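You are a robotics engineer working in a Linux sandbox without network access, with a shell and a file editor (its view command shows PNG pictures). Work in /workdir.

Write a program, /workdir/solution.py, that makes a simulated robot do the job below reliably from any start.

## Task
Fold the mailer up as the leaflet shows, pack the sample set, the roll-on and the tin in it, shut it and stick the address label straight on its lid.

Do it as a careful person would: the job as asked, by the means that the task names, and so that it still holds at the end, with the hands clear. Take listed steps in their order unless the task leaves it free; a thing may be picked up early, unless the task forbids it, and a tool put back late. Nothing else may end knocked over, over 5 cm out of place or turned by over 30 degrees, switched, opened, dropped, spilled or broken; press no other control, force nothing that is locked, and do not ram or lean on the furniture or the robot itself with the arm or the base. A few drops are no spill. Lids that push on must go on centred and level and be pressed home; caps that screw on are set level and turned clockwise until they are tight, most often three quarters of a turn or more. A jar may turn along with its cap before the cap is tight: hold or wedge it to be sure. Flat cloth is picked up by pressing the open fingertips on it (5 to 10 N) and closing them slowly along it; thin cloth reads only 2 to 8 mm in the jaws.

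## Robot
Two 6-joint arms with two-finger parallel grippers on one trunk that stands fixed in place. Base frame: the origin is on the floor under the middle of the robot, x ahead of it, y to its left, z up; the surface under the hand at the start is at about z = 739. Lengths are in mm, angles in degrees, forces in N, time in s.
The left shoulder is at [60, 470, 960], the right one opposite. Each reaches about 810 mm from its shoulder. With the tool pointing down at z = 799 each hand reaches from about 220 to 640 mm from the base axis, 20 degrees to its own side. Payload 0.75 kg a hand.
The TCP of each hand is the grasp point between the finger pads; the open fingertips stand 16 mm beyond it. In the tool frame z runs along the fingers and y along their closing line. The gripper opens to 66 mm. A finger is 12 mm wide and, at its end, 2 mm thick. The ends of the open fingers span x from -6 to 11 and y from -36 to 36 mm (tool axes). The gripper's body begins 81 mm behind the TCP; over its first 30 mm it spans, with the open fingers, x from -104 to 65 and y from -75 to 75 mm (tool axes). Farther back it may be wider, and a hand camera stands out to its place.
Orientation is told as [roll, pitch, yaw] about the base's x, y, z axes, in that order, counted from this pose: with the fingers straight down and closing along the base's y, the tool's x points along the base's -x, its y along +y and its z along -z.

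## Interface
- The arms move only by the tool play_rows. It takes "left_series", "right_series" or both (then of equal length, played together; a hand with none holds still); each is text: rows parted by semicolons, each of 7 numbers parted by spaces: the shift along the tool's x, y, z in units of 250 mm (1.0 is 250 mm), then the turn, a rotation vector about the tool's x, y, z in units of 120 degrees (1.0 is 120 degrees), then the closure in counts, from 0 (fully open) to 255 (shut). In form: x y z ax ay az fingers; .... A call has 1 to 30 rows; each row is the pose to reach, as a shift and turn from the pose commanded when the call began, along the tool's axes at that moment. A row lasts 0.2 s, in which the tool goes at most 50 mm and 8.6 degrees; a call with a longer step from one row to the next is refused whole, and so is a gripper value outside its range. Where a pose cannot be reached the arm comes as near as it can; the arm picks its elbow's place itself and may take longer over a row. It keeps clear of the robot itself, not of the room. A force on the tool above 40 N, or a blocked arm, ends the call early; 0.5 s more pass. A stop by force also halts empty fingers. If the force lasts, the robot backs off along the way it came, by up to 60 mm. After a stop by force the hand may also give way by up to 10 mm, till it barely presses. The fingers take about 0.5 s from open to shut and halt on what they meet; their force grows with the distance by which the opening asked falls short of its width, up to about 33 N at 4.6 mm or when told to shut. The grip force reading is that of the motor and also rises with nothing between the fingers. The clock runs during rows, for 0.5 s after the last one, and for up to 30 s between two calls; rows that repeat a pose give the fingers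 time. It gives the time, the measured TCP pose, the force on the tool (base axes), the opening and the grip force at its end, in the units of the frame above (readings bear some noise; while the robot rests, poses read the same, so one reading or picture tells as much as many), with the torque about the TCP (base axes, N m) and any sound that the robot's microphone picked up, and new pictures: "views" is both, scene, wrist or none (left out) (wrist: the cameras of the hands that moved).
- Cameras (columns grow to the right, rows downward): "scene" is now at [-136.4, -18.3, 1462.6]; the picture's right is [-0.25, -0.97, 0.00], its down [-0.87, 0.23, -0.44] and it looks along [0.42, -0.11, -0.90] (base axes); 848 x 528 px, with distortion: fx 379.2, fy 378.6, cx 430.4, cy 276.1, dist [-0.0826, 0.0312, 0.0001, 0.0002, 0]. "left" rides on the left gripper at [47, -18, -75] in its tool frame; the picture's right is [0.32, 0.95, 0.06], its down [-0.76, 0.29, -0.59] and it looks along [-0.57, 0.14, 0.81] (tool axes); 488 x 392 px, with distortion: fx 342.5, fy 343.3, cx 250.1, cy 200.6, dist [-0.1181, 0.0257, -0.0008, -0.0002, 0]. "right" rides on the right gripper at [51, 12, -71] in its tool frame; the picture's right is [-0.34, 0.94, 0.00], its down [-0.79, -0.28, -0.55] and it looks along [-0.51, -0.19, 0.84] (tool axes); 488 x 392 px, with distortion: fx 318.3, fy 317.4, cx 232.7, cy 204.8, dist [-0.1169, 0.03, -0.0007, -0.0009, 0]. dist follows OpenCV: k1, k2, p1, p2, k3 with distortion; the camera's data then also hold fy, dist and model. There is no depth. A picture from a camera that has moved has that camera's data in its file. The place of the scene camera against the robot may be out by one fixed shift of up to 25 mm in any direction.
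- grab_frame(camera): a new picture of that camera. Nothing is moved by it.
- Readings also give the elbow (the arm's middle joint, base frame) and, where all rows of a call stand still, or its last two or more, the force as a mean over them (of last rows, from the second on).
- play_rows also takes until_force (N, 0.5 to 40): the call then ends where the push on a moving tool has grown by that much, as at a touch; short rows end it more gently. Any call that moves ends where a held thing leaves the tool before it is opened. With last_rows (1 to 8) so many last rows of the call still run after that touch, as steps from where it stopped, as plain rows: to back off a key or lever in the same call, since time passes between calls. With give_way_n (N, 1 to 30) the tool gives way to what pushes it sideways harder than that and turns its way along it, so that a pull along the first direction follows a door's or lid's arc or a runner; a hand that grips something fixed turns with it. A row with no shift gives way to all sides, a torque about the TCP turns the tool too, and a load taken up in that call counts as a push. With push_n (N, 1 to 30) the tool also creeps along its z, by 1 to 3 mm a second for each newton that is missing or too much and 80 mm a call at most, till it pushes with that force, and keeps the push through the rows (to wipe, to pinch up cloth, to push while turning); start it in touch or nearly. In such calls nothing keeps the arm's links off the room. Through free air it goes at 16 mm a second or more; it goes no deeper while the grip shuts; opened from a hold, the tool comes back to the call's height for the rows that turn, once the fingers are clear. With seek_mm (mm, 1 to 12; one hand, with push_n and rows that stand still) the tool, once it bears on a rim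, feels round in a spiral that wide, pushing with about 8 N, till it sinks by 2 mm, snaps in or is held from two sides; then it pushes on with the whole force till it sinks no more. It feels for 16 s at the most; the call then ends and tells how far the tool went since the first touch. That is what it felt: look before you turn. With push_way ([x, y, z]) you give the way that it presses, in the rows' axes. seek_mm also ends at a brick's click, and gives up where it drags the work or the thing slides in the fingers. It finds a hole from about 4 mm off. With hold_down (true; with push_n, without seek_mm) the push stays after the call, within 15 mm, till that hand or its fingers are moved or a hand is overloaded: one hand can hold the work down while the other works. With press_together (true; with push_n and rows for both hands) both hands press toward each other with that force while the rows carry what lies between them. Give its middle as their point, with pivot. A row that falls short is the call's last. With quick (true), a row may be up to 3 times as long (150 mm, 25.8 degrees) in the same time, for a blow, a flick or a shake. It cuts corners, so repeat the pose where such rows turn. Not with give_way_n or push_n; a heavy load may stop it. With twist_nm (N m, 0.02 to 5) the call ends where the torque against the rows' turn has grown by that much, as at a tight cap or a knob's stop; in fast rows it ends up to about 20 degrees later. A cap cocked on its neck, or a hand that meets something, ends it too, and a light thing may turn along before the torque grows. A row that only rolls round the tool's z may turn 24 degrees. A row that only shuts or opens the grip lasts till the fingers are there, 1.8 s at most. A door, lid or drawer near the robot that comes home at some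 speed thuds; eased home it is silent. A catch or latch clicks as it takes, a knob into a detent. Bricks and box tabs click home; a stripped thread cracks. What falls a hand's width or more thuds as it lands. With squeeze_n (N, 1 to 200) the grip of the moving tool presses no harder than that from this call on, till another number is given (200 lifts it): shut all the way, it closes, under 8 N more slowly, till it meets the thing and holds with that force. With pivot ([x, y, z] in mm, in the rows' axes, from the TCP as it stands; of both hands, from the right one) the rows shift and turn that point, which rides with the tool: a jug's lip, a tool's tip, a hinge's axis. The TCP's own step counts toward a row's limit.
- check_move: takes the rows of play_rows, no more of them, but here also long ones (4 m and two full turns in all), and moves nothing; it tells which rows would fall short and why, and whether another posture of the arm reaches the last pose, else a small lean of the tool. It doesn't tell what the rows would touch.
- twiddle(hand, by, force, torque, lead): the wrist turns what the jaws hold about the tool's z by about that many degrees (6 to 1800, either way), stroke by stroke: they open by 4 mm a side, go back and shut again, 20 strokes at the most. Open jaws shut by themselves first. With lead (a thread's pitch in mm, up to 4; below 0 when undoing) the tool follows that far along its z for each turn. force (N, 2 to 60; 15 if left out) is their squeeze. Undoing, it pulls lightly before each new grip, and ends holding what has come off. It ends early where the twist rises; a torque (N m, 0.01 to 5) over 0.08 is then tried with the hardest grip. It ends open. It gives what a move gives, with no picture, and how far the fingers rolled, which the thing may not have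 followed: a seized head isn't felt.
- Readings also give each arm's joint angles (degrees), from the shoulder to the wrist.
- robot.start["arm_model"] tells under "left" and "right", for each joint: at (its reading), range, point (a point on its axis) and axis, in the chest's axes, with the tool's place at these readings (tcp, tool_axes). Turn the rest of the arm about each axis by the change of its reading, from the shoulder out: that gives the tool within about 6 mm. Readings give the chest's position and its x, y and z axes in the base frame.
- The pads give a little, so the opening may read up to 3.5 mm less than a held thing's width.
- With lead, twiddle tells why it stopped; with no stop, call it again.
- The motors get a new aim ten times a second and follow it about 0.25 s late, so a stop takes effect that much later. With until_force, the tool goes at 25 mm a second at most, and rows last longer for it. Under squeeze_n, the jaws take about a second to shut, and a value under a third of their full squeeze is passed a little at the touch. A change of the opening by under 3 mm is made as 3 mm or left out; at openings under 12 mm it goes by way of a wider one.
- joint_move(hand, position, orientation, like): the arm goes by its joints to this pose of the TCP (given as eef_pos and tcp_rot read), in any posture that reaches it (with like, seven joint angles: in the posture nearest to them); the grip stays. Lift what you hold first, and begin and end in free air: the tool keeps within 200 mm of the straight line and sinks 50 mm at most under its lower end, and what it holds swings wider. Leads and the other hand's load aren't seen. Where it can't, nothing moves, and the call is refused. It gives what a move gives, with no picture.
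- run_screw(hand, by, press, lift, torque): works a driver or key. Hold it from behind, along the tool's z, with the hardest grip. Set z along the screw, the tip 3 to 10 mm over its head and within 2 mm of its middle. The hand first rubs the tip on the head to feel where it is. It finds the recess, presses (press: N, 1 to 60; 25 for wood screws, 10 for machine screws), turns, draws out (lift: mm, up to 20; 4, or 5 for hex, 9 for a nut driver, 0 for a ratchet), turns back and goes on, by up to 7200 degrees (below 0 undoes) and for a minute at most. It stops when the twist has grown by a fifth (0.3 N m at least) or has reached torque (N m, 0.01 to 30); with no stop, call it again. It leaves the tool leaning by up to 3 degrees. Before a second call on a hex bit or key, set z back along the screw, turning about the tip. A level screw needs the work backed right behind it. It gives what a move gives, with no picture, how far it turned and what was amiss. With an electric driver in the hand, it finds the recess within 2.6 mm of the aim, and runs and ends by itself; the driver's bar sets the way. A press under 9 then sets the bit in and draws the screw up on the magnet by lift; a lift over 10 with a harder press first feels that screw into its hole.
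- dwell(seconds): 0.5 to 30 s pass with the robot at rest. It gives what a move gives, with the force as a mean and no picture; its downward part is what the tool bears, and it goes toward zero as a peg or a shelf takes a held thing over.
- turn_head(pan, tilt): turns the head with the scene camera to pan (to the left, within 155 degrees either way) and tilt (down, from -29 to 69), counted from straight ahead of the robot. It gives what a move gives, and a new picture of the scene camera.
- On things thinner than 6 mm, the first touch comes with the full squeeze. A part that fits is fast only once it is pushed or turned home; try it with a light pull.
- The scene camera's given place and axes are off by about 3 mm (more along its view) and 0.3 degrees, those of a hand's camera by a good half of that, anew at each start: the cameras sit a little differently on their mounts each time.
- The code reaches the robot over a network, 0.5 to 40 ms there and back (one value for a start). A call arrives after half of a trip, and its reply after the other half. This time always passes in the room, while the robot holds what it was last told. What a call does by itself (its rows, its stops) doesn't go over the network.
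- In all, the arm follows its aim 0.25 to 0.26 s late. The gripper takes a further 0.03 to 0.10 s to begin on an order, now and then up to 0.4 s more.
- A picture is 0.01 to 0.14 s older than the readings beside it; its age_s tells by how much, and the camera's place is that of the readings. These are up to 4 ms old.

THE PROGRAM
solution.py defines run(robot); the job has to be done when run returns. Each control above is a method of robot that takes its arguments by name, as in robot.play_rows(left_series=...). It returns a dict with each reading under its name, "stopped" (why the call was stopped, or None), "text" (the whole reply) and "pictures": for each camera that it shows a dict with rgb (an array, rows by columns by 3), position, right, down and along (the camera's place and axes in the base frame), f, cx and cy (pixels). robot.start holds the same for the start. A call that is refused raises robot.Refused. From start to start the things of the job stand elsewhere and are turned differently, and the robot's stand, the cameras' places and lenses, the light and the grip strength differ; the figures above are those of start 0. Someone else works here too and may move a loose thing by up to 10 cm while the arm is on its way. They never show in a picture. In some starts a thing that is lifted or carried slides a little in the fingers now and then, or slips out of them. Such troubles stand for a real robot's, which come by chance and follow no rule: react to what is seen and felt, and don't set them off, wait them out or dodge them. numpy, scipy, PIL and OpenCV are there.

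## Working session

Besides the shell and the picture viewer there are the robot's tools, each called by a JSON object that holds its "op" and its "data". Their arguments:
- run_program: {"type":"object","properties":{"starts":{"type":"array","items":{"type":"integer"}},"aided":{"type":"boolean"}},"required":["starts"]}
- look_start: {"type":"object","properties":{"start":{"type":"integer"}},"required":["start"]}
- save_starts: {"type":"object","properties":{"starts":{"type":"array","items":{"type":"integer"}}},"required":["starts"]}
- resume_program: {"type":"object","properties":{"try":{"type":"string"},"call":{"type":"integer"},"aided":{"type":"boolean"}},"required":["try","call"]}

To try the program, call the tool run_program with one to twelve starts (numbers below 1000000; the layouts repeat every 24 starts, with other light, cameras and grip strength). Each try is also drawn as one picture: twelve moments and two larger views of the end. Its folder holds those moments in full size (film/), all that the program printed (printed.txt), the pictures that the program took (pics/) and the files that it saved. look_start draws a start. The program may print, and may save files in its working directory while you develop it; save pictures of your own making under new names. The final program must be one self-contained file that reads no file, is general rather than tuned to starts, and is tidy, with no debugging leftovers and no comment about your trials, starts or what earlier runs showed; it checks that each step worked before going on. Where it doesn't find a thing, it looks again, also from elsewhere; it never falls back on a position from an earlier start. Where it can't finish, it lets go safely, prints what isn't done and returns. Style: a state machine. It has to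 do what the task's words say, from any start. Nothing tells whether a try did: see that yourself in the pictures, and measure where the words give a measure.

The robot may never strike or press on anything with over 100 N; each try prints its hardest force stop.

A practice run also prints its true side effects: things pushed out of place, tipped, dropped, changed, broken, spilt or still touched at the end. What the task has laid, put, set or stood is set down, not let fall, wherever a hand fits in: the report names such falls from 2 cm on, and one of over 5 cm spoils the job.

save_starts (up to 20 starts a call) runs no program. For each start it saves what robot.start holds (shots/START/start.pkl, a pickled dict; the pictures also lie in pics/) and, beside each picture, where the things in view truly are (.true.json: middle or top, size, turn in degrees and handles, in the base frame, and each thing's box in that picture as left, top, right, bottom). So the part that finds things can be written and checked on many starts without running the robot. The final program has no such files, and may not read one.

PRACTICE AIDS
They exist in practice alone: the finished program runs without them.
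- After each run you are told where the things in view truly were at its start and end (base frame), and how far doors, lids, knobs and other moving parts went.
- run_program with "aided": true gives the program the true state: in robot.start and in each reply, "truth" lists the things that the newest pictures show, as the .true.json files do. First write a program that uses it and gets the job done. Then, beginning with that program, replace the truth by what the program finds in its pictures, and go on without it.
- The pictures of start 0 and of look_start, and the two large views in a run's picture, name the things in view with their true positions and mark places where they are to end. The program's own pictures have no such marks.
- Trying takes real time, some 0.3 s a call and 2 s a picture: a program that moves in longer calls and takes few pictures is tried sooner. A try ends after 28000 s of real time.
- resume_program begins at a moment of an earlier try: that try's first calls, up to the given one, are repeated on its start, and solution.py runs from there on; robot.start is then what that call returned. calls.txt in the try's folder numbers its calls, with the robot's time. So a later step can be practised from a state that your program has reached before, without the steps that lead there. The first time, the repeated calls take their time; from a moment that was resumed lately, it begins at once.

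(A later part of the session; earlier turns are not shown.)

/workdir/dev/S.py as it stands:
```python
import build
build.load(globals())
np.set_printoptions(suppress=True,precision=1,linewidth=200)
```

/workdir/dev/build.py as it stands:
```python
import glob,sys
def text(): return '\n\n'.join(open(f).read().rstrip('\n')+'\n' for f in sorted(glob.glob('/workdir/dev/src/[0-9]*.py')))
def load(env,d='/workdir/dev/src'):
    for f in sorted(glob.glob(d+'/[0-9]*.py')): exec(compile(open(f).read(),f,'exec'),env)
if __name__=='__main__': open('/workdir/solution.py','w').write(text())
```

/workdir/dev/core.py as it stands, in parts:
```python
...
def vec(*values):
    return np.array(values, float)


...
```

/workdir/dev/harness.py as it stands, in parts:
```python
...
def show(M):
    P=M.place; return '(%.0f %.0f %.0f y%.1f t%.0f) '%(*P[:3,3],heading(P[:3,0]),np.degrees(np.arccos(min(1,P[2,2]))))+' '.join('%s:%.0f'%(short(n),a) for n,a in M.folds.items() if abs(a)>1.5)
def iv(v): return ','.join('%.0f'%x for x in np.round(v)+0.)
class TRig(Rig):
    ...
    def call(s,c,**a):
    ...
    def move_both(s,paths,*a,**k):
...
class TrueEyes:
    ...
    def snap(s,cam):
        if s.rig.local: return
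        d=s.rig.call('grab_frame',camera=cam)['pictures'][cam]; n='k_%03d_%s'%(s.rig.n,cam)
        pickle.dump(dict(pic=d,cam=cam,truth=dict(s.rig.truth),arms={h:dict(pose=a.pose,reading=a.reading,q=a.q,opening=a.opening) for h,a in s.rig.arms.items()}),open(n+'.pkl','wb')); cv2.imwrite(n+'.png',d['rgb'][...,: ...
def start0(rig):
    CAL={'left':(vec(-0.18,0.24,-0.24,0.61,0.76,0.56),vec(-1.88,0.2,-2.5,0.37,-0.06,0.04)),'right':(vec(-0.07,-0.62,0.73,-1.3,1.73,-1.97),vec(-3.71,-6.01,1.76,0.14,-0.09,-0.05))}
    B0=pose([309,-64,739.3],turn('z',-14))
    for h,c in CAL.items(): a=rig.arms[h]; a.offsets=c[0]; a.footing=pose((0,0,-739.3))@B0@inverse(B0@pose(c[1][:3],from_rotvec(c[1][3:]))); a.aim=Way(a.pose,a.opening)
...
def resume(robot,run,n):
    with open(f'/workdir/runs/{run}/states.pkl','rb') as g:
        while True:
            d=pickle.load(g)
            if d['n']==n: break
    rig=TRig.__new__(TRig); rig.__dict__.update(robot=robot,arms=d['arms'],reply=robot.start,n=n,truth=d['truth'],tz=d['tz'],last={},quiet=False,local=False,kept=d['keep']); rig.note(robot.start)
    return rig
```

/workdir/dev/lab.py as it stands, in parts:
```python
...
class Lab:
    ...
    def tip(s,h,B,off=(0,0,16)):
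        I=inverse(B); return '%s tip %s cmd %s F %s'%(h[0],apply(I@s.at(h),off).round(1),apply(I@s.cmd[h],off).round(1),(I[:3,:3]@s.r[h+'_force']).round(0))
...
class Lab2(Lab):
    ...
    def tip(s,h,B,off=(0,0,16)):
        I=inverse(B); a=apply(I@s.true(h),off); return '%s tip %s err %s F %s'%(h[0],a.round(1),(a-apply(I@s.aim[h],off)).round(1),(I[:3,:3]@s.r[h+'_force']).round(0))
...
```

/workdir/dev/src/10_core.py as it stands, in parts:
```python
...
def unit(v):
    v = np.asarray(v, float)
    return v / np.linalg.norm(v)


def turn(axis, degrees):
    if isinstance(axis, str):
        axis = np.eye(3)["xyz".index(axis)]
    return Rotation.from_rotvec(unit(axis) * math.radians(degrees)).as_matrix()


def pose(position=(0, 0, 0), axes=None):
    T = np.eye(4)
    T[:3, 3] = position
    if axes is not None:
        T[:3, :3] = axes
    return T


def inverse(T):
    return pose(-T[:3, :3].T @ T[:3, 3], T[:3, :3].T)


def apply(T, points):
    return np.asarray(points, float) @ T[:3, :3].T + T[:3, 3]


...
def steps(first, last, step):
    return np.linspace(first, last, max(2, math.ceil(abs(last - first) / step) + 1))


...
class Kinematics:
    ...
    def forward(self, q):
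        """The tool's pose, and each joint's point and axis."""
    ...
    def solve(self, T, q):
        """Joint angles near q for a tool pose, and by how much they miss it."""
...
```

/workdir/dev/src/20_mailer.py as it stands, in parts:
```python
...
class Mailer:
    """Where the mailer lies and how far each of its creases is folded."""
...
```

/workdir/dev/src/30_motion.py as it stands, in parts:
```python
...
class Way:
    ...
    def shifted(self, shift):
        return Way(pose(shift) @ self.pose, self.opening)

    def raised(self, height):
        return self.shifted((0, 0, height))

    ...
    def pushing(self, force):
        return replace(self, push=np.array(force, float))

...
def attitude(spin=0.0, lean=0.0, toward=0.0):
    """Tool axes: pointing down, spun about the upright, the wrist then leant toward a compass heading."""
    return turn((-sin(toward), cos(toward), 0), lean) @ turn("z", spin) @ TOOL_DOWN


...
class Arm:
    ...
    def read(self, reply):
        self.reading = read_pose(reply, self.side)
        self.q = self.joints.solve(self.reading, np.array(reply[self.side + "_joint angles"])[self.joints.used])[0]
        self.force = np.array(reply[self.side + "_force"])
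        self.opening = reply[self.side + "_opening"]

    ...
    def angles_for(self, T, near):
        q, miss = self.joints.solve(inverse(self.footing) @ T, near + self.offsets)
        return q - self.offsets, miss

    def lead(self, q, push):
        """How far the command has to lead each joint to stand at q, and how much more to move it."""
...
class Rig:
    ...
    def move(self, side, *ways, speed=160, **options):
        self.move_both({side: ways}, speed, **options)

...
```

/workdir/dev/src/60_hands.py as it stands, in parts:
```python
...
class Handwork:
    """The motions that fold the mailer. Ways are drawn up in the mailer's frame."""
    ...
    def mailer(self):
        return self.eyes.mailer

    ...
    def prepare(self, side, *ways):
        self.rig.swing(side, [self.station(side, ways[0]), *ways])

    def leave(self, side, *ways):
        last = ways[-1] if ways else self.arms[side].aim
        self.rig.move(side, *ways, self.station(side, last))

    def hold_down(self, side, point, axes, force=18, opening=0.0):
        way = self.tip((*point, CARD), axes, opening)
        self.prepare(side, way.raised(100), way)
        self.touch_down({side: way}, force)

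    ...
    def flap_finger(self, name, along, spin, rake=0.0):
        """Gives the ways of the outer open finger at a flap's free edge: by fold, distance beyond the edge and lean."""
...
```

{"op": "run_program", "data": {"starts": [0], "aided": true}}

```text
start 0: the program ran to its end; ended at 30 s after 19 calls; force stops 0; side effects: wj mailer lid is still touched; picture: runs/015_start0/film.png
truly, at the start (base frame, mm): mailer middle [309.0, -64.0, 741.0], turned -104.0 degrees; sample set middle [464.0, 198.0, 747.0], turned 57.0 degrees; mailer inside top [313.0, -65.0, 742.0], turned -104.0 degrees; roll-on middle [317.0, 266.0, 748.0], turned -45.0 degrees; tin middle [563.0, 298.0, 747.0], turned 45.0 degrees; address label middle [395.0, -345.0, 815.0], turned -109.0 degrees; mailer left inner wall middle [359.0, 141.0, 741.0], turned to 0.0 degrees (shut 90.0, open 0.0); mailer left wall top middle [350.0, 104.0, 741.0], turned to 0.0 degrees (shut 90.0, open 0.0); mailer back wall middle [401.0, -86.0, 741.0], turned to -0.0 degrees (shut 90.0, open 0.0); mailer right back ear middle [370.0, -204.0, 741.0], turned to 0.0 degrees (shut 90.0, open 0.0); mailer right outer wall middle [277.0, -194.0, 741.0], turned to -0.0 degrees (shut 90.0, open 0.0); mailer left outer wall middle [341.0, 66.0, 741.0], turned to -0.0 degrees (shut 90.0, open 0.0); mailer right wall top middle [268.0, -232.0, 741.0], turned to 0.0 degrees (shut 90.0, open 0.0); mailer front wall middle [217.0, -41.0, 741.0], turned to 0.0 degrees (shut 90.0, open 0.0); mailer lid middle [491.0, -108.0, 741.0], turned to -0.0 degrees (shut 90.0, open 0.0); mailer left back ear middle [428.0, 32.0, 741.0], turned to 0.0 degrees (shut 90.0, open 0.0)
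truly, at the end (base frame, mm): mailer middle [304.0, -59.0, 741.0], turned -93.0 degrees; sample set middle [464.0, 198.0, 747.0], turned 57.0 degrees; mailer inside top [308.0, -59.0, 742.0], turned -93.0 degrees; roll-on middle [317.0, 266.0, 748.0], turned -45.0 degrees; tin middle [563.0, 298.0, 747.0], turned 45.0 degrees; address label middle [395.0, -345.0, 815.0], turned -109.0 degrees; mailer lid middle [491.0, -68.0, 741.0], turned to 0.0 degrees (shut 90.0, open 0.0); mailer left lid wing middle [497.0, 46.0, 742.0], turned to 3.6 degrees (shut 90.0, open 0.0); mailer tuck flap middle [581.0, -72.0, 741.0], turned to 0.0 degrees (shut 90.0, open 0.0); mailer back wall middle [399.0, -63.0, 741.0], turned to -0.0 degrees (shut 90.0, open 0.0); mailer right lid wing middle [486.0, -181.0, 741.0], turned to 0.0 degrees (shut 90.0, open 0.0); mailer left back ear middle [403.0, 58.0, 741.0], turned to 0.0 degrees (shut 90.0, open 0.0); mailer right back ear middle [391.0, -184.0, 741.0], turned to 0.0 degrees (shut 90.0, open 0.0); mailer left outer wall middle [311.0, 75.0, 741.0], turned to 0.0 degrees (shut 90.0, open 0.0); mailer left wall top middle [313.0, 114.0, 741.0], turned to 0.1 degrees (shut 90.0, open 0.0); mailer left inner wall middle [314.0, 152.0, 741.0], turned to -0.0 degrees (shut 90.0, open 0.0)
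truly, parts that move: mailer left inner wall turns from 90 (shut) to 0 (open) degrees: 0 at the start, 0 to 0 on the way, -0 at the end; mailer left wall top turns from 90 (shut) to 0 (open) degrees: 0 at the start, 0 to 0.1 on the way, 0.1 at the end; mailer back wall turns from 90 (shut) to 0 (open) degrees: -0 at the start, -0 to -0 on the way, -0 at the end; mailer right back ear turns from 90 (shut) to 0 (open) degrees: 0 at the start, 0 to 0 on the way, 0 at the end; mailer right outer wall turns from 90 (shut) to 0 (open) degrees: -0 at the start, -0 to -0 on the way, 0 at the end; mailer left outer wall turns from 90 (shut) to 0 (open) degrees: -0 at the start, -0 to -0 on the way, 0 at the end; mailer right wall top turns from 90 (shut) to 0 (open) degrees: 0 at the start, 0 to 0.1 on the way, 0.1 at the end; mailer front wall turns from 90 (shut) to 0 (open) degrees: 0 at the start, 0 to 0 on the way, 0 at the end
```

```bash
cd /workdir; cat $(dev/last)/out.txt
```

```text
1 2s <module>:2 (309 -64 0 y-14.0 t0)
3 3s prepare:52  q 43,11,93,-1,75,29
4 4s prepare:52  q 26,-3,110,1,70,42
5 8s touch_down:65  [L lag -2,0,-2 F 0,0,8 o0] [R lag -4,-1,-2 F 0,1,9 o0]
6 8s touch_down:67  [L lag 0,0,0 F 0,-1,14 o0] [R lag 0,0,0 F 2,0,11 o0]
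7 10s slide_blank:120 (305 -59 0 y-3.0 t0) [L lag -3,1,0 F 5,-5,0 o0] [R lag -1,1,0 F -7,-3,10 o0]
8 12s slide_blank:121  [L lag 2,-1,4 F 1,0,-4 o0] [R lag -2,1,1 F 1,-1,-4 o0]
9 13s slide_blank:122  [L lag -1,0,2 F 4,-4,-1 o0] [R lag 0,2,0 F 0,0,-3 o0]
11 15s prepare:52  q 15,-15,129,29,45,3
12 19s touch_down:65 (305 -58 0 y-2.0 t0) [R lag -1,1,0 F 3,3,10 o0]
13 20s touch_down:67 (305 -59 0 y-2.0 t0) [R lag 0,0,0 F 10,6,16 o0]
14 21s prepare:52  q 38,3,106,9,58,31
15 24s crank:92 (304 -59 0 y-2.0 t0) [L lag -1,1,-1 F 4,-3,12 o66]
16 26s crank:94 (304 -59 0 y-3.0 t0) [L lag 1,3,0 F -12,15,6 o66]
17 29s crank:97 llw:4 [L lag -13,-13,-1 F -1,1,-3 o66]
18 30s lift_back_wall:137  [L lag 0,3,-1 F 2,-1,2 o66]Traceback (most recent call last):
  File "solution.py", line 8, in run
    try: exec(compile('from harness import *\n'+src,'exp','exec'),env)
         ~~~~^^^^^^^^^^^^^^^^^^^^^^^^^^^^^^^^^^^^^^^^^^^^^^^^^^^^^^^^^
  File "exp", line 4, in <module>
  File "/workdir/dev/src/60_hands.py", line 139, in lift_back_wall
    raise Trouble("the wing did not come up")
S.Trouble: the wing did not come up
```

```bash
cd /workdir/dev; grep -n "" ../runs/015_start0/calls.txt | sed -n '14,20p' | cut -c1-150; cat > exp.py <<'E'
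rig=resume(robot,'015_start0',16); H=Handwork(rig,TrueEyes(rig)); O=H.eyes.observe
H.eyes.mailer=Mailer(pose((305,-59,0),turn('z',-3))); side='left'; arm=rig.arms[side]
finger=H.flap_finger("left lid wing",198,0,6)
def inward(fold): return unit(finger(fold, 0, 15).pose[:3, 3] - finger(fold, 1, 15).pose[:3, 3])
print(arm.lag, arm.aim.push); table=0; edge=-3-arm.lag@inward(0); H.eyes.snap('left')
for fold in steps(2,42,4):
    rig.move(side,finger(fold, edge, 15 + fold / 8).raised(table).pushing(6 * inward(fold)),speed=60); H.eyes.snap('left')
    print(' wing',rig.truth['mailer left lid wing']['now'],'tip',apply(inverse(H.mailer.place)@arm.pose,(0,33,16)),'dq',(arm.joints.solve(arm.command,arm.q)[0]-arm.q).round(2).tolist(),'q',arm.q,end='')
E
```

```text
14:14 20.9 s joint_move
15:15 24.2 s play_rows
16:16 25.9 s play_rows
17:17 28.6 s play_rows
18:18 30.2 s play_rows
19:19 30.2 s grab_frame
```

{"op": "resume_program", "data": {"try": "015_start0", "call": 16, "aided": true}}

```text
start 0: the program ran to its end; ended at 35 s after 24 calls; force stops 0; side effects: wj mailer lid is still touched; picture: runs/016_start0/film.png
truly, at the start (base frame, mm): mailer middle [309.0, -64.0, 741.0], turned -104.0 degrees; sample set middle [464.0, 198.0, 747.0], turned 57.0 degrees; mailer inside top [313.0, -65.0, 742.0], turned -104.0 degrees; roll-on middle [317.0, 266.0, 748.0], turned -45.0 degrees; tin middle [563.0, 298.0, 747.0], turned 45.0 degrees; address label middle [395.0, -345.0, 815.0], turned -109.0 degrees; mailer left inner wall middle [359.0, 141.0, 741.0], turned to 0.0 degrees (shut 90.0, open 0.0); mailer left wall top middle [350.0, 104.0, 741.0], turned to 0.0 degrees (shut 90.0, open 0.0); mailer back wall middle [401.0, -86.0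, 741.0], turned to -0.0 degrees (shut 90.0, open 0.0); mailer right back ear middle [370.0, -204.0, 741.0], turned to 0.0 degrees (shut 90.0, open 0.0); mailer right outer wall middle [277.0, -194.0, 741.0], turned to -0.0 degrees (shut 90.0, open 0.0); mailer left outer wall middle [341.0, 66.0, 741.0], turned to -0.0 degrees (shut 90.0, open 0.0); mailer right wall top middle [268.0, -232.0, 741.0], turned to 0.0 degrees (shut 90.0, open 0.0); mailer front wall middle [217.0, -41.0, 741.0], turned to 0.0 degrees (shut 90.0, open 0.0); mailer lid middle [491.0, -108.0, 741.0], turned to -0.0 degrees (shut 90.0, open 0.0); mailer left back ear middle [428.0, 32.0, 741.0], turned to 0.0 degrees (shut 90.0, open 0.0)
truly, at the end (base frame, mm): mailer middle [304.0, -59.0, 741.0], turned -93.0 degrees; sample set middle [464.0, 198.0, 747.0], turned 57.0 degrees; mailer inside top [308.0, -59.0, 742.0], turned -93.0 degrees; roll-on middle [317.0, 266.0, 748.0], turned -45.0 degrees; tin middle [563.0, 298.0, 747.0], turned 45.0 degrees; address label middle [395.0, -345.0, 815.0], turned -109.0 degrees; mailer lid middle [491.0, -68.0, 741.0], turned to 0.0 degrees (shut 90.0, open 0.0); mailer left lid wing middle [497.0, 46.0, 741.0], turned to 1.3 degrees (shut 90.0, open 0.0); mailer tuck flap middle [581.0, -72.0, 741.0], turned to 0.0 degrees (shut 90.0, open 0.0); mailer back wall middle [399.0, -63.0, 741.0], turned to -0.0 degrees (shut 90.0, open 0.0); mailer right lid wing middle [486.0, -181.0, 741.0], turned to 0.0 degrees (shut 90.0, open 0.0); mailer left back ear middle [403.0, 58.0, 741.0], turned to 0.0 degrees (shut 90.0, open 0.0); mailer right back ear middle [391.0, -184.0, 741.0], turned to 0.0 degrees (shut 90.0, open 0.0); mailer left outer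 wall middle [311.0, 75.0, 741.0], turned to 0.0 degrees (shut 90.0, open 0.0); mailer left wall top middle [312.0, 114.0, 741.0], turned to 0.1 degrees (shut 90.0, open 0.0); mailer leaflet middle [727.0, 19.0, 872.0], turned -90.0 degrees
truly, parts that move: mailer left inner wall turns from 90 (shut) to 0 (open) degrees: 0 at the start, 0 to 0 on the way, -0 at the end; mailer left wall top turns from 90 (shut) to 0 (open) degrees: 0 at the start, 0 to 0.1 on the way, 0.1 at the end; mailer back wall turns from 90 (shut) to 0 (open) degrees: -0 at the start, -0 to -0 on the way, -0 at the end; mailer right back ear turns from 90 (shut) to 0 (open) degrees: 0 at the start, 0 to 0 on the way, 0 at the end; mailer right outer wall turns from 90 (shut) to 0 (open) degrees: -0 at the start, -0 to -0 on the way, 0 at the end; mailer left outer wall turns from 90 (shut) to 0 (open) degrees: -0 at the start, -0 to -0 on the way, 0 at the end; mailer right wall top turns from 90 (shut) to 0 (open) degrees: 0 at the start, 0 to 0.1 on the way, 0.1 at the end; mailer front wall turns from 90 (shut) to 0 (open) degrees: 0 at the start, 0 to 0 on the way, 0 at the end
```

```bash
cd /workdir; dev/last; cat $(dev/last)/out.txt
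```

```text
/workdir/runs/016_start0
[ 0.6  3.2 -0.1] [-0.2 -4.   0. ]

19 27s <module>:8 (304 -59 0 y-3.0 t0) llw:1 [L lag 0,0,0 F 11,-2,-3 o66] wing 1.0 tip [198.3 149.1   1.9] dq [2.46, -2.68, -0.6, 1.2, -0.45, -0.39] q [40.8 57.1 55.7  8.9 52.6 32.9]
21 28s <module>:8 llw:6 [L lag -1,0,0 F 10,-3,-4 o66] wing 5.7 tip [198.1 148.6   6.6] dq [1.88, -2.51, -0.72, 1.28, -0.04, 0.07] q [40.8 56.3 56.4  9.4 52.4 32. ]
23 29s <module>:8 llw:9 [L lag 0,0,-1 F 10,-3,-4 o66] wing 8.6 tip [198.3 148.3   9.9] dq [1.77, -2.64, -0.49, 1.13, -0.01, 0.35] q [40.6 55.9 56.6 10.  52.5 31.4]
25 29s <module>:8 llw:13 [L lag 0,0,-1 F 11,-4,-4 o66] wing 12.9 tip [198.2 147.4  14.6] dq [1.75, -2.65, -0.19, 1.09, -0.27, 0.08] q [40.5 55.4 56.6 10.6 52.8 31.4]
27 30s <module>:8 llw:17 [L lag -1,0,-1 F 9,-3,-3 o66] wing 17.0 tip [197.8 146.6  18.7] dq [1.65, -2.46, -0.44, 1.28, -0.01, -0.18] q [40.5 54.8 57.1 10.9 52.7 31.4]
29 31s <module>:8 llw:1 [L lag -14,-15,2 F 9,-7,-4 o66] wing 1.3 tip [185.8 129.4  25. ] dq [-0.02, -2.23, -0.4, 0.3, 0.02, -0.08] q [42.1 54.1 57.2 12.3 52.7 31.1]
31 32s <module>:8  [L lag -15,-14,-1 F 3,-3,-2 o66] wing 1.3 tip [184.  129.   26.6] dq [-0.09, -2.4, -0.31, 0.35, -0.37, -0.19] q [42.1 54.  57.1 12.7 53.3 31.1]
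33 32s <module>:8  [L lag -15,-15,1 F 4,-5,-2 o66] wing 1.3 tip [185.1 126.   31.8] dq [-0.15, -2.15, -0.89, 0.12, 0.21, 0.13] q [42.1 53.5 57.3 13.3 52.9 30.6]
35 33s <module>:8  [L lag -14,-15,1 F 0,-2,-3 o66] wing 1.3 tip [185.8 123.7  36. ] dq [-0.22, -2.26, -1.2, 0.27, -0.04, 0.16] q [42.1 53.4 56.7 13.6 53.3 30.7]
37 34s <module>:8  [L lag -14,-15,1 F 0,1,-4 o66] wing 1.3 tip [185.7 121.3  39. ] dq [-0.2, -2.51, -0.66, 0.06, -0.49, 0.18] q [42.  53.5 55.9 14.2 54.  30.8]
39 34s <module>:8  [L lag -13,-13,0 F 0,0,-3 o66] wing 1.3 tip [186.8 120.1  42.4] dq [-0.21, -2.41, -0.71, 0.35, -0.34, 0.22] q [42.  53.3 55.7 14.3 54.1 30.8]
```

```bash
cd /workdir/dev; cat > q2.py <<'E'
from harness import *
import S; sys.modules['__main__'].__dict__.update(S.__dict__)
np.set_printoptions(precision=2)
g=open('/workdir/runs/016_start0/states.pkl','rb')
while True:
    try: d=pickle.load(g)
    except EOFError: break
    if d['n']%2==0: continue
    a=d['arms']['left']; qc=a.joints.solve(a.command,a.q)[0]; qa=a.angles_for(a.aim.pose,a.q)[0]; l0,fr=a.lead(qa,np.zeros(3)); l1,_=a.lead(qa,a.aim.push)
    print(d['n'],'push',l1-l0,'sense',((qc-qa-l1)/fr).round(1),'resid',qc-a.q-l0,'q-qa',a.q-qa)
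print(fr,l0, a.joints.forward(qa+l1-l0)[0][:3,3]-a.joints.forward(qa)[0][:3,3])
E
python3 q2.py
```

```text
17 push [ 1.5  -0.1  -0.21  0.37 -0.42 -0.  ] sense [ 1.   1.  -1.  -0.3  0.9  1. ] resid [ 2.06  0.93 -0.59  0.48 -1.    0.16] q-qa [-0.24  0.05 -0.2  -0.19  0.77  0.18]
19 push [ 2.25 -0.12 -0.3   0.54 -0.61 -0.  ] sense [ 1. -1.  1.  1. -1. -1.] resid [ 2.46 -1.11  0.04  1.17 -0.41 -0.39] q-qa [ 0.1  -0.09  0.26 -0.32 -0.4   0.04]
21 push [ 2.24 -0.06 -0.25  0.54 -0.57 -0.  ] sense [-0.5 -1.   1.   1.   0.4 -1. ] resid [ 1.88 -0.94 -0.07  1.24 -0.    0.07] q-qa [ 0.19 -0.2   0.42 -0.4  -0.49 -0.43]
23 push [ 2.21 -0.01 -0.21  0.52 -0.54 -0.  ] sense [-1. -1.  1.  1.  1. -1.] resid [ 1.77 -1.07  0.16  1.09  0.03  0.35] q-qa [ 0.12 -0.01  0.23 -0.27 -0.37 -0.71]
25 push [ 2.18  0.05 -0.16  0.51 -0.5  -0.  ] sense [-1. -1.  1.  1.  1. -1.] resid [ 1.75 -1.09  0.45  1.05 -0.23  0.08] q-qa [ 0.11  0.06 -0.02 -0.23 -0.08 -0.44]
27 push [ 2.14  0.11 -0.12  0.49 -0.46 -0.  ] sense [-1. -1.  1.  1.  1. -1.] resid [ 1.65 -0.9   0.21  1.24  0.03 -0.18] q-qa [ 0.17 -0.08  0.27 -0.45 -0.29 -0.17]
29 push [ 2.08  0.16 -0.07  0.46 -0.42 -0.  ] sense [-1. -1.  1.  1.  1. -1.] resid [-0.02 -0.67  0.26  0.26  0.06 -0.08] q-qa [ 1.79 -0.25  0.27  0.51 -0.28 -0.28]
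31 push [ 2.02  0.21 -0.02  0.44 -0.38 -0.  ] sense [-1. -1.  1.  1.  1. -1.] resid [-0.09 -0.84  0.35  0.31 -0.33 -0.19] q-qa [ 1.79 -0.02  0.23  0.43  0.15 -0.16]
33 push [ 1.95  0.27  0.03  0.41 -0.33 -0.  ] sense [-1.  -1.   0.3  1.   1.  -1. ] resid [-0.15 -0.58 -0.23  0.07  0.25  0.13] q-qa [ 1.78 -0.23  0.45  0.64 -0.39 -0.48]
35 push [ 1.86  0.32  0.07  0.38 -0.29 -0.  ] sense [-1.  -1.  -1.   1.   1.  -0.4] resid [-0.22 -0.69 -0.53  0.22 -0.    0.16] q-qa [ 1.78 -0.07  0.02  0.46 -0.09 -0.3 ]
37 push [ 1.77  0.37  0.12  0.34 -0.24 -0.  ] sense [-0.9 -1.  -1.   1.   1.  -0. ] resid [-0.2  -0.94  0.01  0.   -0.45  0.18] q-qa [ 1.68  0.23 -0.47  0.64  0.41 -0.19]
39 push [ 1.67  0.41  0.17  0.31 -0.19 -0.  ] sense [-0.8 -1.  -1.   1.   1.   0.3] resid [-0.21 -0.84 -0.04  0.29 -0.3   0.22] q-qa [ 1.61  0.17 -0.38  0.32  0.31 -0.11]
[0.32 1.08 0.6  0.3  0.2  0.35] [ 0.   -1.58 -0.67  0.06 -0.04  0.  ] [-14.2  -12.52  -5.11]
```

```bash
cd /workdir/dev; cat > exp.py <<'E'
rig=resume(robot,'015_start0',16); H=Handwork(rig,TrueEyes(rig)); O=H.eyes.observe
H.eyes.mailer=Mailer(pose((305,-59,0),turn('z',-3)))
def test(side,name,along,spin,rake,F,hold=None,lean0=15,gain=1/8,far=42):
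    arm=rig.arms[side]; other=rig.arms[OTHER[side]]; rig.quiet=True
    if hold:
        H.leave(side,arm.aim.raised(100)); H.leave(other.side,other.aim.raised(100)); H.hold_down(other.side,hold,attitude(0,20,SIDES[other.side]*110)); O()
    finger=H.flap_finger(name,along,spin,rake)
    def inward(fold): return unit(finger(fold, 0, 15).pose[:3, 3] - finger(fold, 1, 15).pose[:3, 3])
    if hold:
        outside = finger(0, 7, lean0); H.prepare(side,outside)
        rig.move(side, outside.raised(110), outside.raised(10), outside.raised(3), outside.raised(1).pushing((0, 0, -4))); table = 1 + arm.lag[2]
        rig.move(side, outside.raised(table), finger(0, -3, lean0).raised(table).pushing(4 * inward(0)), speed=12)
    shift=arm.pose[:3,3]-finger(0,0,lean0).pose[:3,3]; h=other.aim
    arc=[finger(f,0,lean0+f*gain).shifted(shift).pushing(F*inward(f)) for f in steps(0,far,4)]
    rig.move_both({side:arc,other.side:[h.pushing(h.push-w.push*(.7,.7,0)) for w in arc]},speed=80); O(); H.eyes.snap(side)
    print('\n',name,F,'shift',shift,'fold',rig.truth['mailer '+name]['now'],'lag',arm.lag,show(H.mailer),end='')
    rig.move_both({side:[finger(far,12,25)],other.side:[h]})
for a in [('left','left lid wing',198,0,6,10),('left','left back ear',88,0,0,10,(88,0)),('left','left inner wall',0,0,0,10,(0,60)),
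          ('right','right inner wall',-10,0,0,10,(-10,0)),('right','right back ear',88,0,0,10,(88,20))]:
    try: test(*a)
    except Trouble as e: print(e)
O(); print(show(H.mailer))
E
```

```text
(no output)
```

{"op": "resume_program", "data": {"try": "015_start0", "call": 16, "aided": true}}

```text
start 0: the program ran to its end; ended at 113 s after 58 calls; force stops 0; side effects: wj mailer back is still touched; picture: runs/017_start0/film.png
truly, at the start (base frame, mm): mailer middle [309.0, -64.0, 741.0], turned -104.0 degrees; sample set middle [464.0, 198.0, 747.0], turned 57.0 degrees; mailer inside top [313.0, -65.0, 742.0], turned -104.0 degrees; roll-on middle [317.0, 266.0, 748.0], turned -45.0 degrees; tin middle [563.0, 298.0, 747.0], turned 45.0 degrees; address label middle [395.0, -345.0, 815.0], turned -109.0 degrees; mailer left inner wall middle [359.0, 141.0, 741.0], turned to 0.0 degrees (shut 90.0, open 0.0); mailer left wall top middle [350.0, 104.0, 741.0], turned to 0.0 degrees (shut 90.0, open 0.0); mailer back wall middle [401.0, -86.0, 741.0], turned to -0.0 degrees (shut 90.0, open 0.0); mailer right back ear middle [370.0, -204.0, 741.0], turned to 0.0 degrees (shut 90.0, open 0.0); mailer right outer wall middle [277.0, -194.0, 741.0], turned to -0.0 degrees (shut 90.0, open 0.0); mailer left outer wall middle [341.0, 66.0, 741.0], turned to -0.0 degrees (shut 90.0, open 0.0); mailer right wall top middle [268.0, -232.0, 741.0], turned to 0.0 degrees (shut 90.0, open 0.0); mailer front wall middle [217.0, -41.0, 741.0], turned to 0.0 degrees (shut 90.0, open 0.0); mailer lid middle [491.0, -108.0, 741.0], turned to -0.0 degrees (shut 90.0, open 0.0); mailer left back ear middle [428.0, 32.0, 741.0], turned to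 0.0 degrees (shut 90.0, open 0.0)
truly, at the end (base frame, mm): mailer middle [275.0, -76.0, 741.0], turned -93.0 degrees; sample set middle [464.0, 198.0, 747.0], turned 57.0 degrees; mailer inside top [279.0, -77.0, 742.0], turned -93.0 degrees; roll-on middle [317.0, 266.0, 748.0], turned -45.0 degrees; tin middle [563.0, 298.0, 747.0], turned 45.0 degrees; address label middle [395.0, -345.0, 815.0], turned -109.0 degrees; mailer back wall middle [369.0, -81.0, 741.0], turned to -0.0 degrees (shut 90.0, open 0.0); mailer right back ear middle [362.0, -202.0, 741.0], turned to 0.6 degrees (shut 90.0, open 0.0); mailer lid middle [462.0, -86.0, 741.0], turned to 0.0 degrees (shut 90.0, open 0.0); mailer right outer wall middle [268.0, -210.0, 741.0], turned to 0.0 degrees (shut 90.0, open 0.0); mailer left back ear middle [374.0, 40.0, 741.0], turned to 0.0 degrees (shut 90.0, open 0.0); mailer right lid wing middle [456.0, -199.0, 741.0], turned to 0.0 degrees (shut 90.0, open 0.0); mailer right wall top middle [266.0, -249.0, 741.0], turned to 0.1 degrees (shut 90.0, open 0.0); mailer right inner wall middle [264.0, -287.0, 741.0], turned to -0.0 degrees (shut 90.0, open 0.0); mailer left outer wall middle [281.0, 57.0, 741.0], turned to 0.0 degrees (shut 90.0, open 0.0); mailer left lid wing middle [468.0, 27.0, 748.0], turned to 16.4 degrees (shut 90.0, open 0.0)
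truly, parts that move: mailer left inner wall turns from 90 (shut) to 0 (open) degrees: 0 at the start, 0 to 1 on the way, 1 at the end; mailer left wall top turns from 90 (shut) to 0 (open) degrees: 0 at the start, 0 to 0.9 on the way, 0.9 at the end; mailer back wall turns from 90 (shut) to 0 (open) degrees: -0 at the start, -0 to -0 on the way, -0 at the end; mailer right back ear turns from 90 (shut) to 0 (open) degrees: 0 at the start, 0 to 0.6 on the way, 0.6 at the end; mailer right outer wall turns from 90 (shut) to 0 (open) degrees: -0 at the start, -0 to -0 on the way, 0 at the end; mailer left outer wall turns from 90 (shut) to 0 (open) degrees: -0 at the start, -0 to -0 on the way, 0 at the end; mailer right wall top turns from 90 (shut) to 0 (open) degrees: 0 at the start, 0 to 0.1 on the way, 0.1 at the end; mailer front wall turns from 90 (shut) to 0 (open) degrees: 0 at the start, 0 to 0 on the way, 0 at the end
```

```bash
cd /workdir; dev/last; cat $(dev/last)/out.txt
```

```text
/workdir/runs/017_start0

 left lid wing 10 shift [0.4 0.2 0.3] fold 40.6 lag [-2.5 -0.4 -1.4] (303 -60 0 y-3.0 t0) llw:40
 left back ear 10 shift [-1.2 -1.8 -0.4] fold 0.0 lag [-18.7 -10.6  -4.2] (292 -67 0 y-3.0 t0) llw:16
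 left inner wall 10 shift [-1.  -2.9  0.2] fold 1.0 lag [-7.5 -7.7 -0.9] (287 -80 0 y-3.0 t0) llw:16
 right inner wall 10 shift [-2.2 -6.8 -0.1] fold -0.0 lag [-3.5  4.3 -0.5] (281 -90 0 y-3.0 t0) llw:16
 right back ear 10 shift [0.2 1.1 0.1] fold 0.6 lag [-8.7  8.9 -2.1] (275 -76 0 y-3.0 t0) llw:16(275 -76 0 y-3.0 t0) llw:16
```

```bash
cd /workdir/dev; cat > q3.py <<'E'
from harness import *
import S; sys.modules['__main__'].__dict__.update(S.__dict__)
g=open('/workdir/runs/%s/states.pkl'%sys.argv[1],'rb'); calls=open('/workdir/runs/%s/calls.txt'%sys.argv[1]).read().split('\n'); last={}
while True:
    try: d=pickle.load(g)
    except EOFError: break
    if not int(sys.argv[2])<=d['n']<=int(sys.argv[3]): continue
    o=calls[d['n']-1].replace('play_rows','')[:20]
    for h,a in d['arms'].items():
        t=apply(a.pose,(0,0,16))
        if t[2]<60:
            s=' %s tip %s lag %s push %s F %s'%(h[0],iv(t),iv(a.lag),iv(a.aim.push),iv(a.force)); o+=s
    print(o,d['truth']['mailer']['centre'][:2] if 'grab' in o else '')
E
python3 q3.py 017_start0 23 50
```

```text
23 36.6 s  
24 37.7 s joint_move 
25 41.4 s  r tip 387,-64,4 lag -4,0,-1 push 0,0,-5 F 0,-2,6 
26 42.1 s  r tip 387,-64,3 lag 0,0,0 push 0,0,-18 F 5,4,18 
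27 42.1 s grab_frame r tip 387,-64,3 lag 0,0,0 push 0,0,-18 F 5,4,18 [298.0, -63.0]
28 43.3 s joint_move r tip 387,-64,3 lag 0,0,0 push 0,0,-18 F 4,4,16 
29 46.2 s  l tip 389,57,8 lag -4,0,-1 push 0,0,-4 F 1,-2,11 r tip 387,-64,3 lag 0,0,-1 push 0,0,-18 F 5,5,16 
30 47.9 s  l tip 391,49,8 lag -1,1,0 push 0,-4,0 F -8,14,4 r tip 386,-65,3 lag 0,0,-1 push 0,0,-18 F 6,2,20 
31 50.9 s  l tip 371,26,44 lag -19,-11,-4 push 0,-7,-7 F 0,0,-3 r tip 379,-59,4 lag -8,5,0 push 0,5,-18 F 2,2,9 
32 50.9 s grab_frame l tip 371,26,44 lag -19,-11,-4 push 0,-7,-7 F 0,0,-3 r tip 379,-59,4 lag -8,5,0 push 0,5,-18 F 2,2,9 [292.0, -67.0]
33 50.9 s grab_frame l tip 371,26,44 lag -19,-11,-4 push 0,-7,-7 F 0,0,-3 r tip 379,-59,4 lag -8,5,0 push 0,5,-18 F 2,2,9 [292.0, -67.0]
34 51.7 s  r tip 379,-60,3 lag -8,5,0 push 0,0,-18 F 2,6,17 
35 54.0 s  r tip 378,-60,3 lag -8,5,0 push 0,0,-18 F 1,6,18 
36 57.3 s  
37 58.3 s joint_move 
38 62.4 s  r tip 292,-8,3 lag -3,-1,-1 push 0,0,-5 F 0,0,8 
39 63.3 s  r tip 292,-8,3 lag 0,0,0 push 0,0,-18 F 5,7,18 
40 63.3 s grab_frame r tip 292,-8,3 lag 0,0,0 push 0,0,-18 F 5,7,18 [291.0, -74.0]
41 64.4 s joint_move r tip 292,-8,3 lag -1,-1,0 push 0,0,-18 F 2,3,17 
42 67.2 s  l tip 305,148,8 lag -1,2,-1 push 0,0,-4 F 1,2,12 r tip 292,-9,3 lag -1,-1,0 push 0,0,-18 F 2,3,19 
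43 68.9 s  l tip 305,137,9 lag -1,0,0 push 0,-4,0 F -4,11,6 r tip 291,-9,3 lag -1,-1,0 push 0,0,-18 F 3,3,18 
44 71.8 s  l tip 296,113,58 lag -8,-8,-1 push -1,-7,-7 F 0,2,-4 r tip 285,-5,3 lag -7,3,0 push 0,5,-18 F 1,6,8 
45 71.8 s grab_frame l tip 296,113,58 lag -8,-8,-1 push -1,-7,-7 F 0,2,-4 r tip 285,-5,3 lag -7,3,0 push 0,5,-18 F 1,6,8 [287.0, -80.0]
46 71.9 s grab_frame l tip 296,113,58 lag -8,-8,-1 push -1,-7,-7 F 0,2,-4 r tip 285,-5,3 lag -7,3,0 push 0,5,-18 F 1,6,8 [287.0, -80.0]
47 72.6 s  r tip 285,-5,3 lag -7,2,0 push 0,0,-18 F 0,7,21 
48 76.5 s  
49 78.5 s  
50 79.6 s joint_move 
```

```bash
cd /workdir/dev; cat blank.py t6.py | grep -v '^$' | cut -c1-220; cat > exp.py <<'E'
rig=TRig(robot); start0(rig); rig.call('turn_head',pan=0,tilt=55); H=Handwork(rig,TrueEyes(rig)); O=H.eyes.observe; rig.quiet=True
side='right'; arm=rig.arms[side]
def log(t):
    H.eyes.snap(side); print(rig.n,t,'push',iv(arm.aim.push),'tip',apply(arm.pose,(0,0,16)),'F',iv(arm.force),'box',rig.truth['mailer']['centre'][:2],rig.truth['mailer']['yaw'])
for N,d in ((12,vec(.85,-.53,0)),(24,vec(-.85,.53,0)),(24,vec(.53,.85,0))):
    w=H.tip((30,-40,3),attitude(180 if 0 else 90)); H.prepare(side,w); rig.move(side,w.raised(100),w.raised(8)); log('free')
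    rig.move(side,w.raised(4),w.raised(1.5),w.raised(1.5).pushing((0,0,-5))); log('touch'); h=Way(arm.pose)
    for F in (0,3,6,9,0): rig.move(side,h.pushing(vec(0,0,-N)+F*d)); log('')
    rig.move(side,Way(arm.pose)); log('unload'); rig.move(side,arm.aim.raised(8)); log('up'); rig.move(side,arm.aim.raised(100)); O()
E
```

```text
from core import *
from scipy.ndimage import map_coordinates
CARD = 3.0
HALF_OUTLINE = [(308.8, 0), (308.8, 58), (306.5, 67), (302, 75), (296, 80), (288, 82.4), (244, 82.6), (242, 87),
                (216, 149), (181, 149), (166, 139.5), (153, 128.3), (142.7, 116.3), (134.5, 101), (131, 87), (128, 95), (127, 123),
                (112, 150), (61.5, 150), (60.3, 152), (60.3, 169), (56, 170), (54, 246), (-54, 246), (-56, 170), (-60.3, 169), (-60.3, 152),
                (-61.5, 150), (-112, 150), (-127, 123), (-128, 95), (-129.8, 94), (-129.8, 12), (-122, 6), (-120.5, 0)]
OUTLINE = np.array(HALF_OUTLINE + [(u, -v) for u, v in HALF_OUTLINE[-2:0:-1]], float)
def pinkness(rgb):
    a=cv2.GaussianBlur(rgb.astype(np.float32),(0,0),0.8)
    return (a[...,0]-a[...,1])/(a[...,0]+a[...,1]+30)
def samples(step=5):
    P=[];N=[];I=[]
    for i,(a,b) in enumerate(zip(OUTLINE,np.roll(OUTLINE,-1,0))):
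        L=np.linalg.norm(b-a)
        if L<6: continue
        n=max(1,int(L/step)); d=(b-a)/L
        for k in range(n): P.append(a+(b-a)*(k+.5)/n); N.append([d[1],-d[0]]); I.append(i)
    return np.array(P),np.array(N),np.array(I)
def lines(step=6):
    P=[];N=[]
    segs=[((u,-80),(u,80)) for u in (-58.8,58.8,129.8,244.3)]
    for s in (1,-1): segs+=[((-15,s*98.3),(15,s*98.3)),((66,s*95),(122,s*95)),((-66,s*95),(-122,s*95)),((140,s*87),(230,s*87)),((22,s*91.5),(41,s*91.5)),((-22,s*91.5),(-41,s*91.5))]
    I=[]
    for i,(a,b) in enumerate(np.array(segs,float)):
        L=np.linalg.norm(b-a); n=max(1,int(L/step)); d=(b-a)/L
        for k in range(n): P.append(a+(b-a)*(k+.5)/n); N.append([d[1],-d[0]]); I.append(100+i)
    return np.array(P),np.array(N),np.array(I)
def nudge(T,x): return T@pose(x[:3],from_rotvec(x[3:]))
def fit_cam(p,C,dbg=None,coarse=45):
    """C: camera pose in the blank frame (guess)."""
    pk=pinkness(p.rgb); g=cv2.GaussianBlur(p.rgb.astype(np.float32).mean(2),(0,0),0.8)
    dark=cv2.dilate(cv2.morphologyEx((g<60).astype(np.uint8),cv2.MORPH_OPEN,np.ones((7,7))),np.ones((9,9)))>0
    v=pk[~dark]; hi=np.percentile(v,97); lo=min(np.percentile(v,10),hi-.1); th=(hi+lo)/2
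    m=np.where(dark,0,np.where(pk>th,1,-1)).astype(np.float32)
    P,N,I=samples(); h,w=pk.shape
    if coarse:
        best=(-1e9,)
        for roll in (-4.5,-3,-1.5,0,1.5,3,4.5):
          for rx in (-4,0,4):
           for ry in (-4,0,4):
            C2=nudge(C,vec(0,0,0,rx,ry,roll))
            yy,xx=np.mgrid[-16:h+16:4,-16:w+16:4]; q=Picture.__new__(Picture); q.__dict__=dict(p.__dict__); q.T=C2
            pts=q.on_level(np.stack([xx,yy],-1),3); M=np.zeros((1000,1000),np.uint8); cv2.fillPoly(M,[(OUTLINE+500).round().astype(np.int32)],1)
            t=cv2.remap(M,(pts[...,0]+500).astype(np.float32),(pts[...,1]+500).astype(np.float32),0).astype(np.float32)*2-1
            sc=cv2.matchTemplate(t,m[::4,::4].copy(),cv2.TM_CCORR); _,mx,_,(ix,iy)=cv2.minMaxLoc(sc)
            if mx>best[0]: best=(mx,nudge(C2,vec(0,0,0,-np.degrees((iy*4-16)/p.K[0,0]),np.degrees((ix*4-16)/p.K[0,0]),0)))
        C=best[1]
    P2,N2,I2=lines()
    for R in (14,10,6,4,3):
        obs=[]
        for kind,(PP,NN,II) in enumerate(((P,N,I),(P2,N2,I2))):
            facing=((C[:2,3]-PP)*NN).sum(1)>0
            X=np.column_stack([PP,np.where(facing&(kind==0),1.5,3.0)]); a=p.project(X,C)
            t=p.project(X+np.column_stack([-NN[:,1],NN[:,0],0*NN[:,0]]),C)-a; n=np.column_stack([t[:,1],-t[:,0]]); n/=np.linalg.norm(n,axis=1)[:,None]+1e-9
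            o=p.project(X+np.column_stack([NN,0*NN[:,0]]),C)-a; n*=np.sign((o*n).sum(1))[:,None]
            s=np.arange(-R,R+.1,.25); q=a[:,None]+n[:,None]*s[None,:,None]
            at=lambda im,d:map_coordinates(im,[(q+n[:,None]*d)[...,1],(q+n[:,None]*d)[...,0]],order=1,mode='nearest')
            if kind==0: sc=(at(pk,-1)-at(pk,1))/(hi-lo)/.25
            else:
                wd=np.maximum(4*np.linalg.norm(o,axis=1),2)[:,None,None]; gg=cv2.GaussianBlur(g,(0,0),max(.5,float(np.median(wd))/3))
                sc=((at(gg,-wd)+at(gg,wd))/2/at(gg,0)-1)/.03
            k=sc.argmax(1); ok=(sc.max(1)>1)&(k>0)&(k<len(s)-1); e=q[np.arange(len(k)),k]
            ok&=p.holds(e,4)&(map_coordinates(dark.astype(float),[e[:,1],e[:,0]],order=0)<.5)&(apply(inverse(C),X)[:,2]>30)
            obs.append((X[ok],e[ok],n[ok],II[ok],np.linalg.norm(o,axis=1)[ok]))
        X,e,n,ii,sca=[np.concatenate(z) for z in zip(*obs)]
        f=lambda x:np.r_[((p.project(X,nudge(C,x))-e)*n).sum(1),x[:3]/15,x[3:]/5]
        r=least_squares(f,np.zeros(6),loss='cauchy',f_scale=R/5); C=nudge(C,r.x)
    if dbg is not None:
        im=p.rgb[...,::-1].copy()
        for q in p.project(np.column_stack([P,0*P[:,0]+3]),C): cv2.circle(im,tuple(int(round(v)) for v in np.clip(q,-999,999)),1,(255,0,0),-1)
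        for q in e: cv2.circle(im,tuple(int(round(v)) for v in q),1,(0,255,0),-1)
        cv2.imwrite(dbg,im)
    return C,(ii,-r.fun[:-6]/sca,X,e,n)
from lab import *
from blank import *
import glob,json
np.set_printoptions(suppress=True,precision=2,linewidth=200)
st=pickle.load(open('../shots/0/start.pkl','rb')); K={h:Kinematics(st,h) for h in SIDES}
B=pose([309,-64,739.3],turn('z',-14))
R=pickle.load(open('cal0.pkl','rb'))
fs=sorted(glob.glob('../runs/007_start0/k_c*.pkl'))
for h in SIDES:
  k=K[h]; S=[]; ST=[]
  for r,f in zip(R,fs):
    if r[0]!=h: continue
    d=pickle.load(open(f,'rb')); S.append(r); ST.append(np.clip((k.solve(d['cmd'][h],r[3])[0]-r[3]-sag(k,r[3])[0])/FRIC*2,-1,1))
  LD=[loads(k,r[3]) for r in S]
  def g6(q):
    now,P,A=k.forward(q); return np.array([np.cross(A[j],apply(now,[-15,0,-110])-P[j])[2]/1000 for j in range(6)])
  GS=[np.tanh(g6(r[3])/vec(1,.01,.01,.01,.01,.003)) for r in S]
  for mode in ((0,0,0),(1,0,0),(1,1,0),(1,1,1)):
    def true(x,i):
        return k.forward(S[i][3]+x[:6]+mode[0]*x[24:30]*ST[i]+mode[1]*x[30:36]*GS[i]+mode[2]*x[6:12]*LD[i][1])[0]
    def cam(x,i): return inverse(nudge(B,x[18:24]))@true(x,i)@nudge(inverse(S[i][2])@S[i][1].T,x[12:18])
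    def f(x): return np.concatenate([((r[1].project(r[4],cam(x,i))-r[5])*r[6]).sum(1)*.15 for i,r in enumerate(S)]+[x[:6]/3,x[6:12]/10,x[12:15]/1.5,x[15:18]/.2,x[18:21]/5,x[21:23]/.3,x[23:24]/.3,x[24:]/1])
    o=least_squares(f,np.zeros(36),loss='soft_l1'); x=o.x; print(h,mode,'px %.2f'%(np.median(abs(o.fun[:-36]))/.15),'off',x[:6],'mount',x[12:15],'base',x[18:24],'\n    st',x[24:30],'gs',x[30:],'flex',x[6:12])
# friction model
for h in SIDES:
  k=K[h]; D=[]
  for f in ('006_start0/free.pkl','007_start0/motion.pkl'):
   for d in recs('../runs/'+f):
    if h not in d['rows'] or d['r'][h+'_eef_pos'][2]<775: continue
    r=d['r']; q=np.delete(r[h+'_joint angles'],2); qm,_=k.solve(read_pose(r,h),q); rows=[d['before'][h]]+d['rows'][h]
    qc,e=k.solve(rows[-1],q); qp,_=k.solve(rows[-2],q); w,t,J=loads(k,qm); D.append((qc-qm,qc-qp,w,t))
  dq,v,w,t=[np.array(x) for x in zip(*D)]
  for j in (1,2):
    for sg in (1,-1):
      m=v[:,j]*sg>1.0; g=(w[m,j]+t[m,j])/2; x=np.polyfit(g,dq[m,j],1); print(h,j,sg,m.sum(),x,(np.polyval(x,g)-dq[m,j]).std().round(2),g.min().round(2),g.max().round(2))
```

{"op": "run_program", "data": {"starts": [0], "aided": true}}

```text
start 0: the program ran to its end; ended at 38 s after 65 calls; force stops 0; side effects: none; picture: runs/018_start0/film.png
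truly, at the start (base frame, mm): mailer middle [309.0, -64.0, 741.0], turned -104.0 degrees; sample set middle [464.0, 198.0, 747.0], turned 57.0 degrees; mailer inside top [313.0, -65.0, 742.0], turned -104.0 degrees; roll-on middle [317.0, 266.0, 748.0], turned -45.0 degrees; tin middle [563.0, 298.0, 747.0], turned 45.0 degrees; address label middle [395.0, -345.0, 815.0], turned -109.0 degrees; mailer left inner wall middle [359.0, 141.0, 741.0], turned to 0.0 degrees (shut 90.0, open 0.0); mailer left wall top middle [350.0, 104.0, 741.0], turned to 0.0 degrees (shut 90.0, open 0.0); mailer back wall middle [401.0, -86.0, 741.0], turned to -0.0 degrees (shut 90.0, open 0.0); mailer right back ear middle [370.0, -204.0, 741.0], turned to 0.0 degrees (shut 90.0, open 0.0); mailer right outer wall middle [277.0, -194.0, 741.0], turned to -0.0 degrees (shut 90.0, open 0.0); mailer left outer wall middle [341.0, 66.0, 741.0], turned to -0.0 degrees (shut 90.0, open 0.0); mailer right wall top middle [268.0, -232.0, 741.0], turned to 0.0 degrees (shut 90.0, open 0.0); mailer front wall middle [217.0, -41.0, 741.0], turned to 0.0 degrees (shut 90.0, open 0.0); mailer lid middle [491.0, -108.0, 741.0], turned to -0.0 degrees (shut 90.0, open 0.0); mailer left back ear middle [428.0, 32.0, 741.0], turned to 0.0 degrees (shut 90.0, open 0.0)
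truly, at the end (base frame, mm): mailer middle [316.0, -65.0, 741.0], turned -104.0 degrees; sample set middle [464.0, 198.0, 747.0], turned 57.0 degrees; mailer inside top [320.0, -66.0, 742.0], turned -104.0 degrees; roll-on middle [317.0, 266.0, 748.0], turned -45.0 degrees; tin middle [563.0, 298.0, 747.0], turned 45.0 degrees; address label middle [395.0, -345.0, 815.0], turned -109.0 degrees; mailer back wall middle [408.0, -88.0, 741.0], turned to -0.0 degrees (shut 90.0, open 0.0); mailer right outer wall middle [284.0, -195.0, 741.0], turned to 0.0 degrees (shut 90.0, open 0.0); mailer right back ear middle [377.0, -205.0, 741.0], turned to 0.0 degrees (shut 90.0, open 0.0); mailer front wall middle [225.0, -42.0, 741.0], turned to 0.0 degrees (shut 90.0, open 0.0); mailer right wall top middle [275.0, -233.0, 741.0], turned to -0.0 degrees (shut 90.0, open 0.0); mailer right front ear middle [197.0, -160.0, 741.0], turned to 0.0 degrees (shut 90.0, open 0.0); mailer lid middle [498.0, -110.0, 741.0], turned to 0.0 degrees (shut 90.0, open 0.0); mailer left back ear middle [436.0, 31.0, 741.0], turned to 0.0 degrees (shut 90.0, open 0.0); mailer right lid wing middle [471.0, -220.0, 741.0], turned to 0.0 degrees (shut 90.0, open 0.0); mailer right inner wall middle [265.0, -270.0, 741.0], turned to 0.0 degrees (shut 90.0, open 0.0)
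truly, parts that move: mailer left inner wall turns from 90 (shut) to 0 (open) degrees: 0 at the start, 0 to 0 on the way, -0 at the end; mailer left wall top turns from 90 (shut) to 0 (open) degrees: 0 at the start, 0 to 0 on the way, 0 at the end; mailer back wall turns from 90 (shut) to 0 (open) degrees: -0 at the start, -0 to -0 on the way, -0 at the end; mailer right back ear turns from 90 (shut) to 0 (open) degrees: 0 at the start, 0 to 0 on the way, 0 at the end; mailer right outer wall turns from 90 (shut) to 0 (open) degrees: -0 at the start, -0 to -0 on the way, 0 at the end; mailer left outer wall turns from 90 (shut) to 0 (open) degrees: -0 at the start, -0 to -0 on the way, 0 at the end; mailer right wall top turns from 90 (shut) to 0 (open) degrees: 0 at the start, 0 to 0 on the way, -0 at the end; mailer front wall turns from 90 (shut) to 0 (open) degrees: 0 at the start, 0 to 0 on the way, 0 at the end
```

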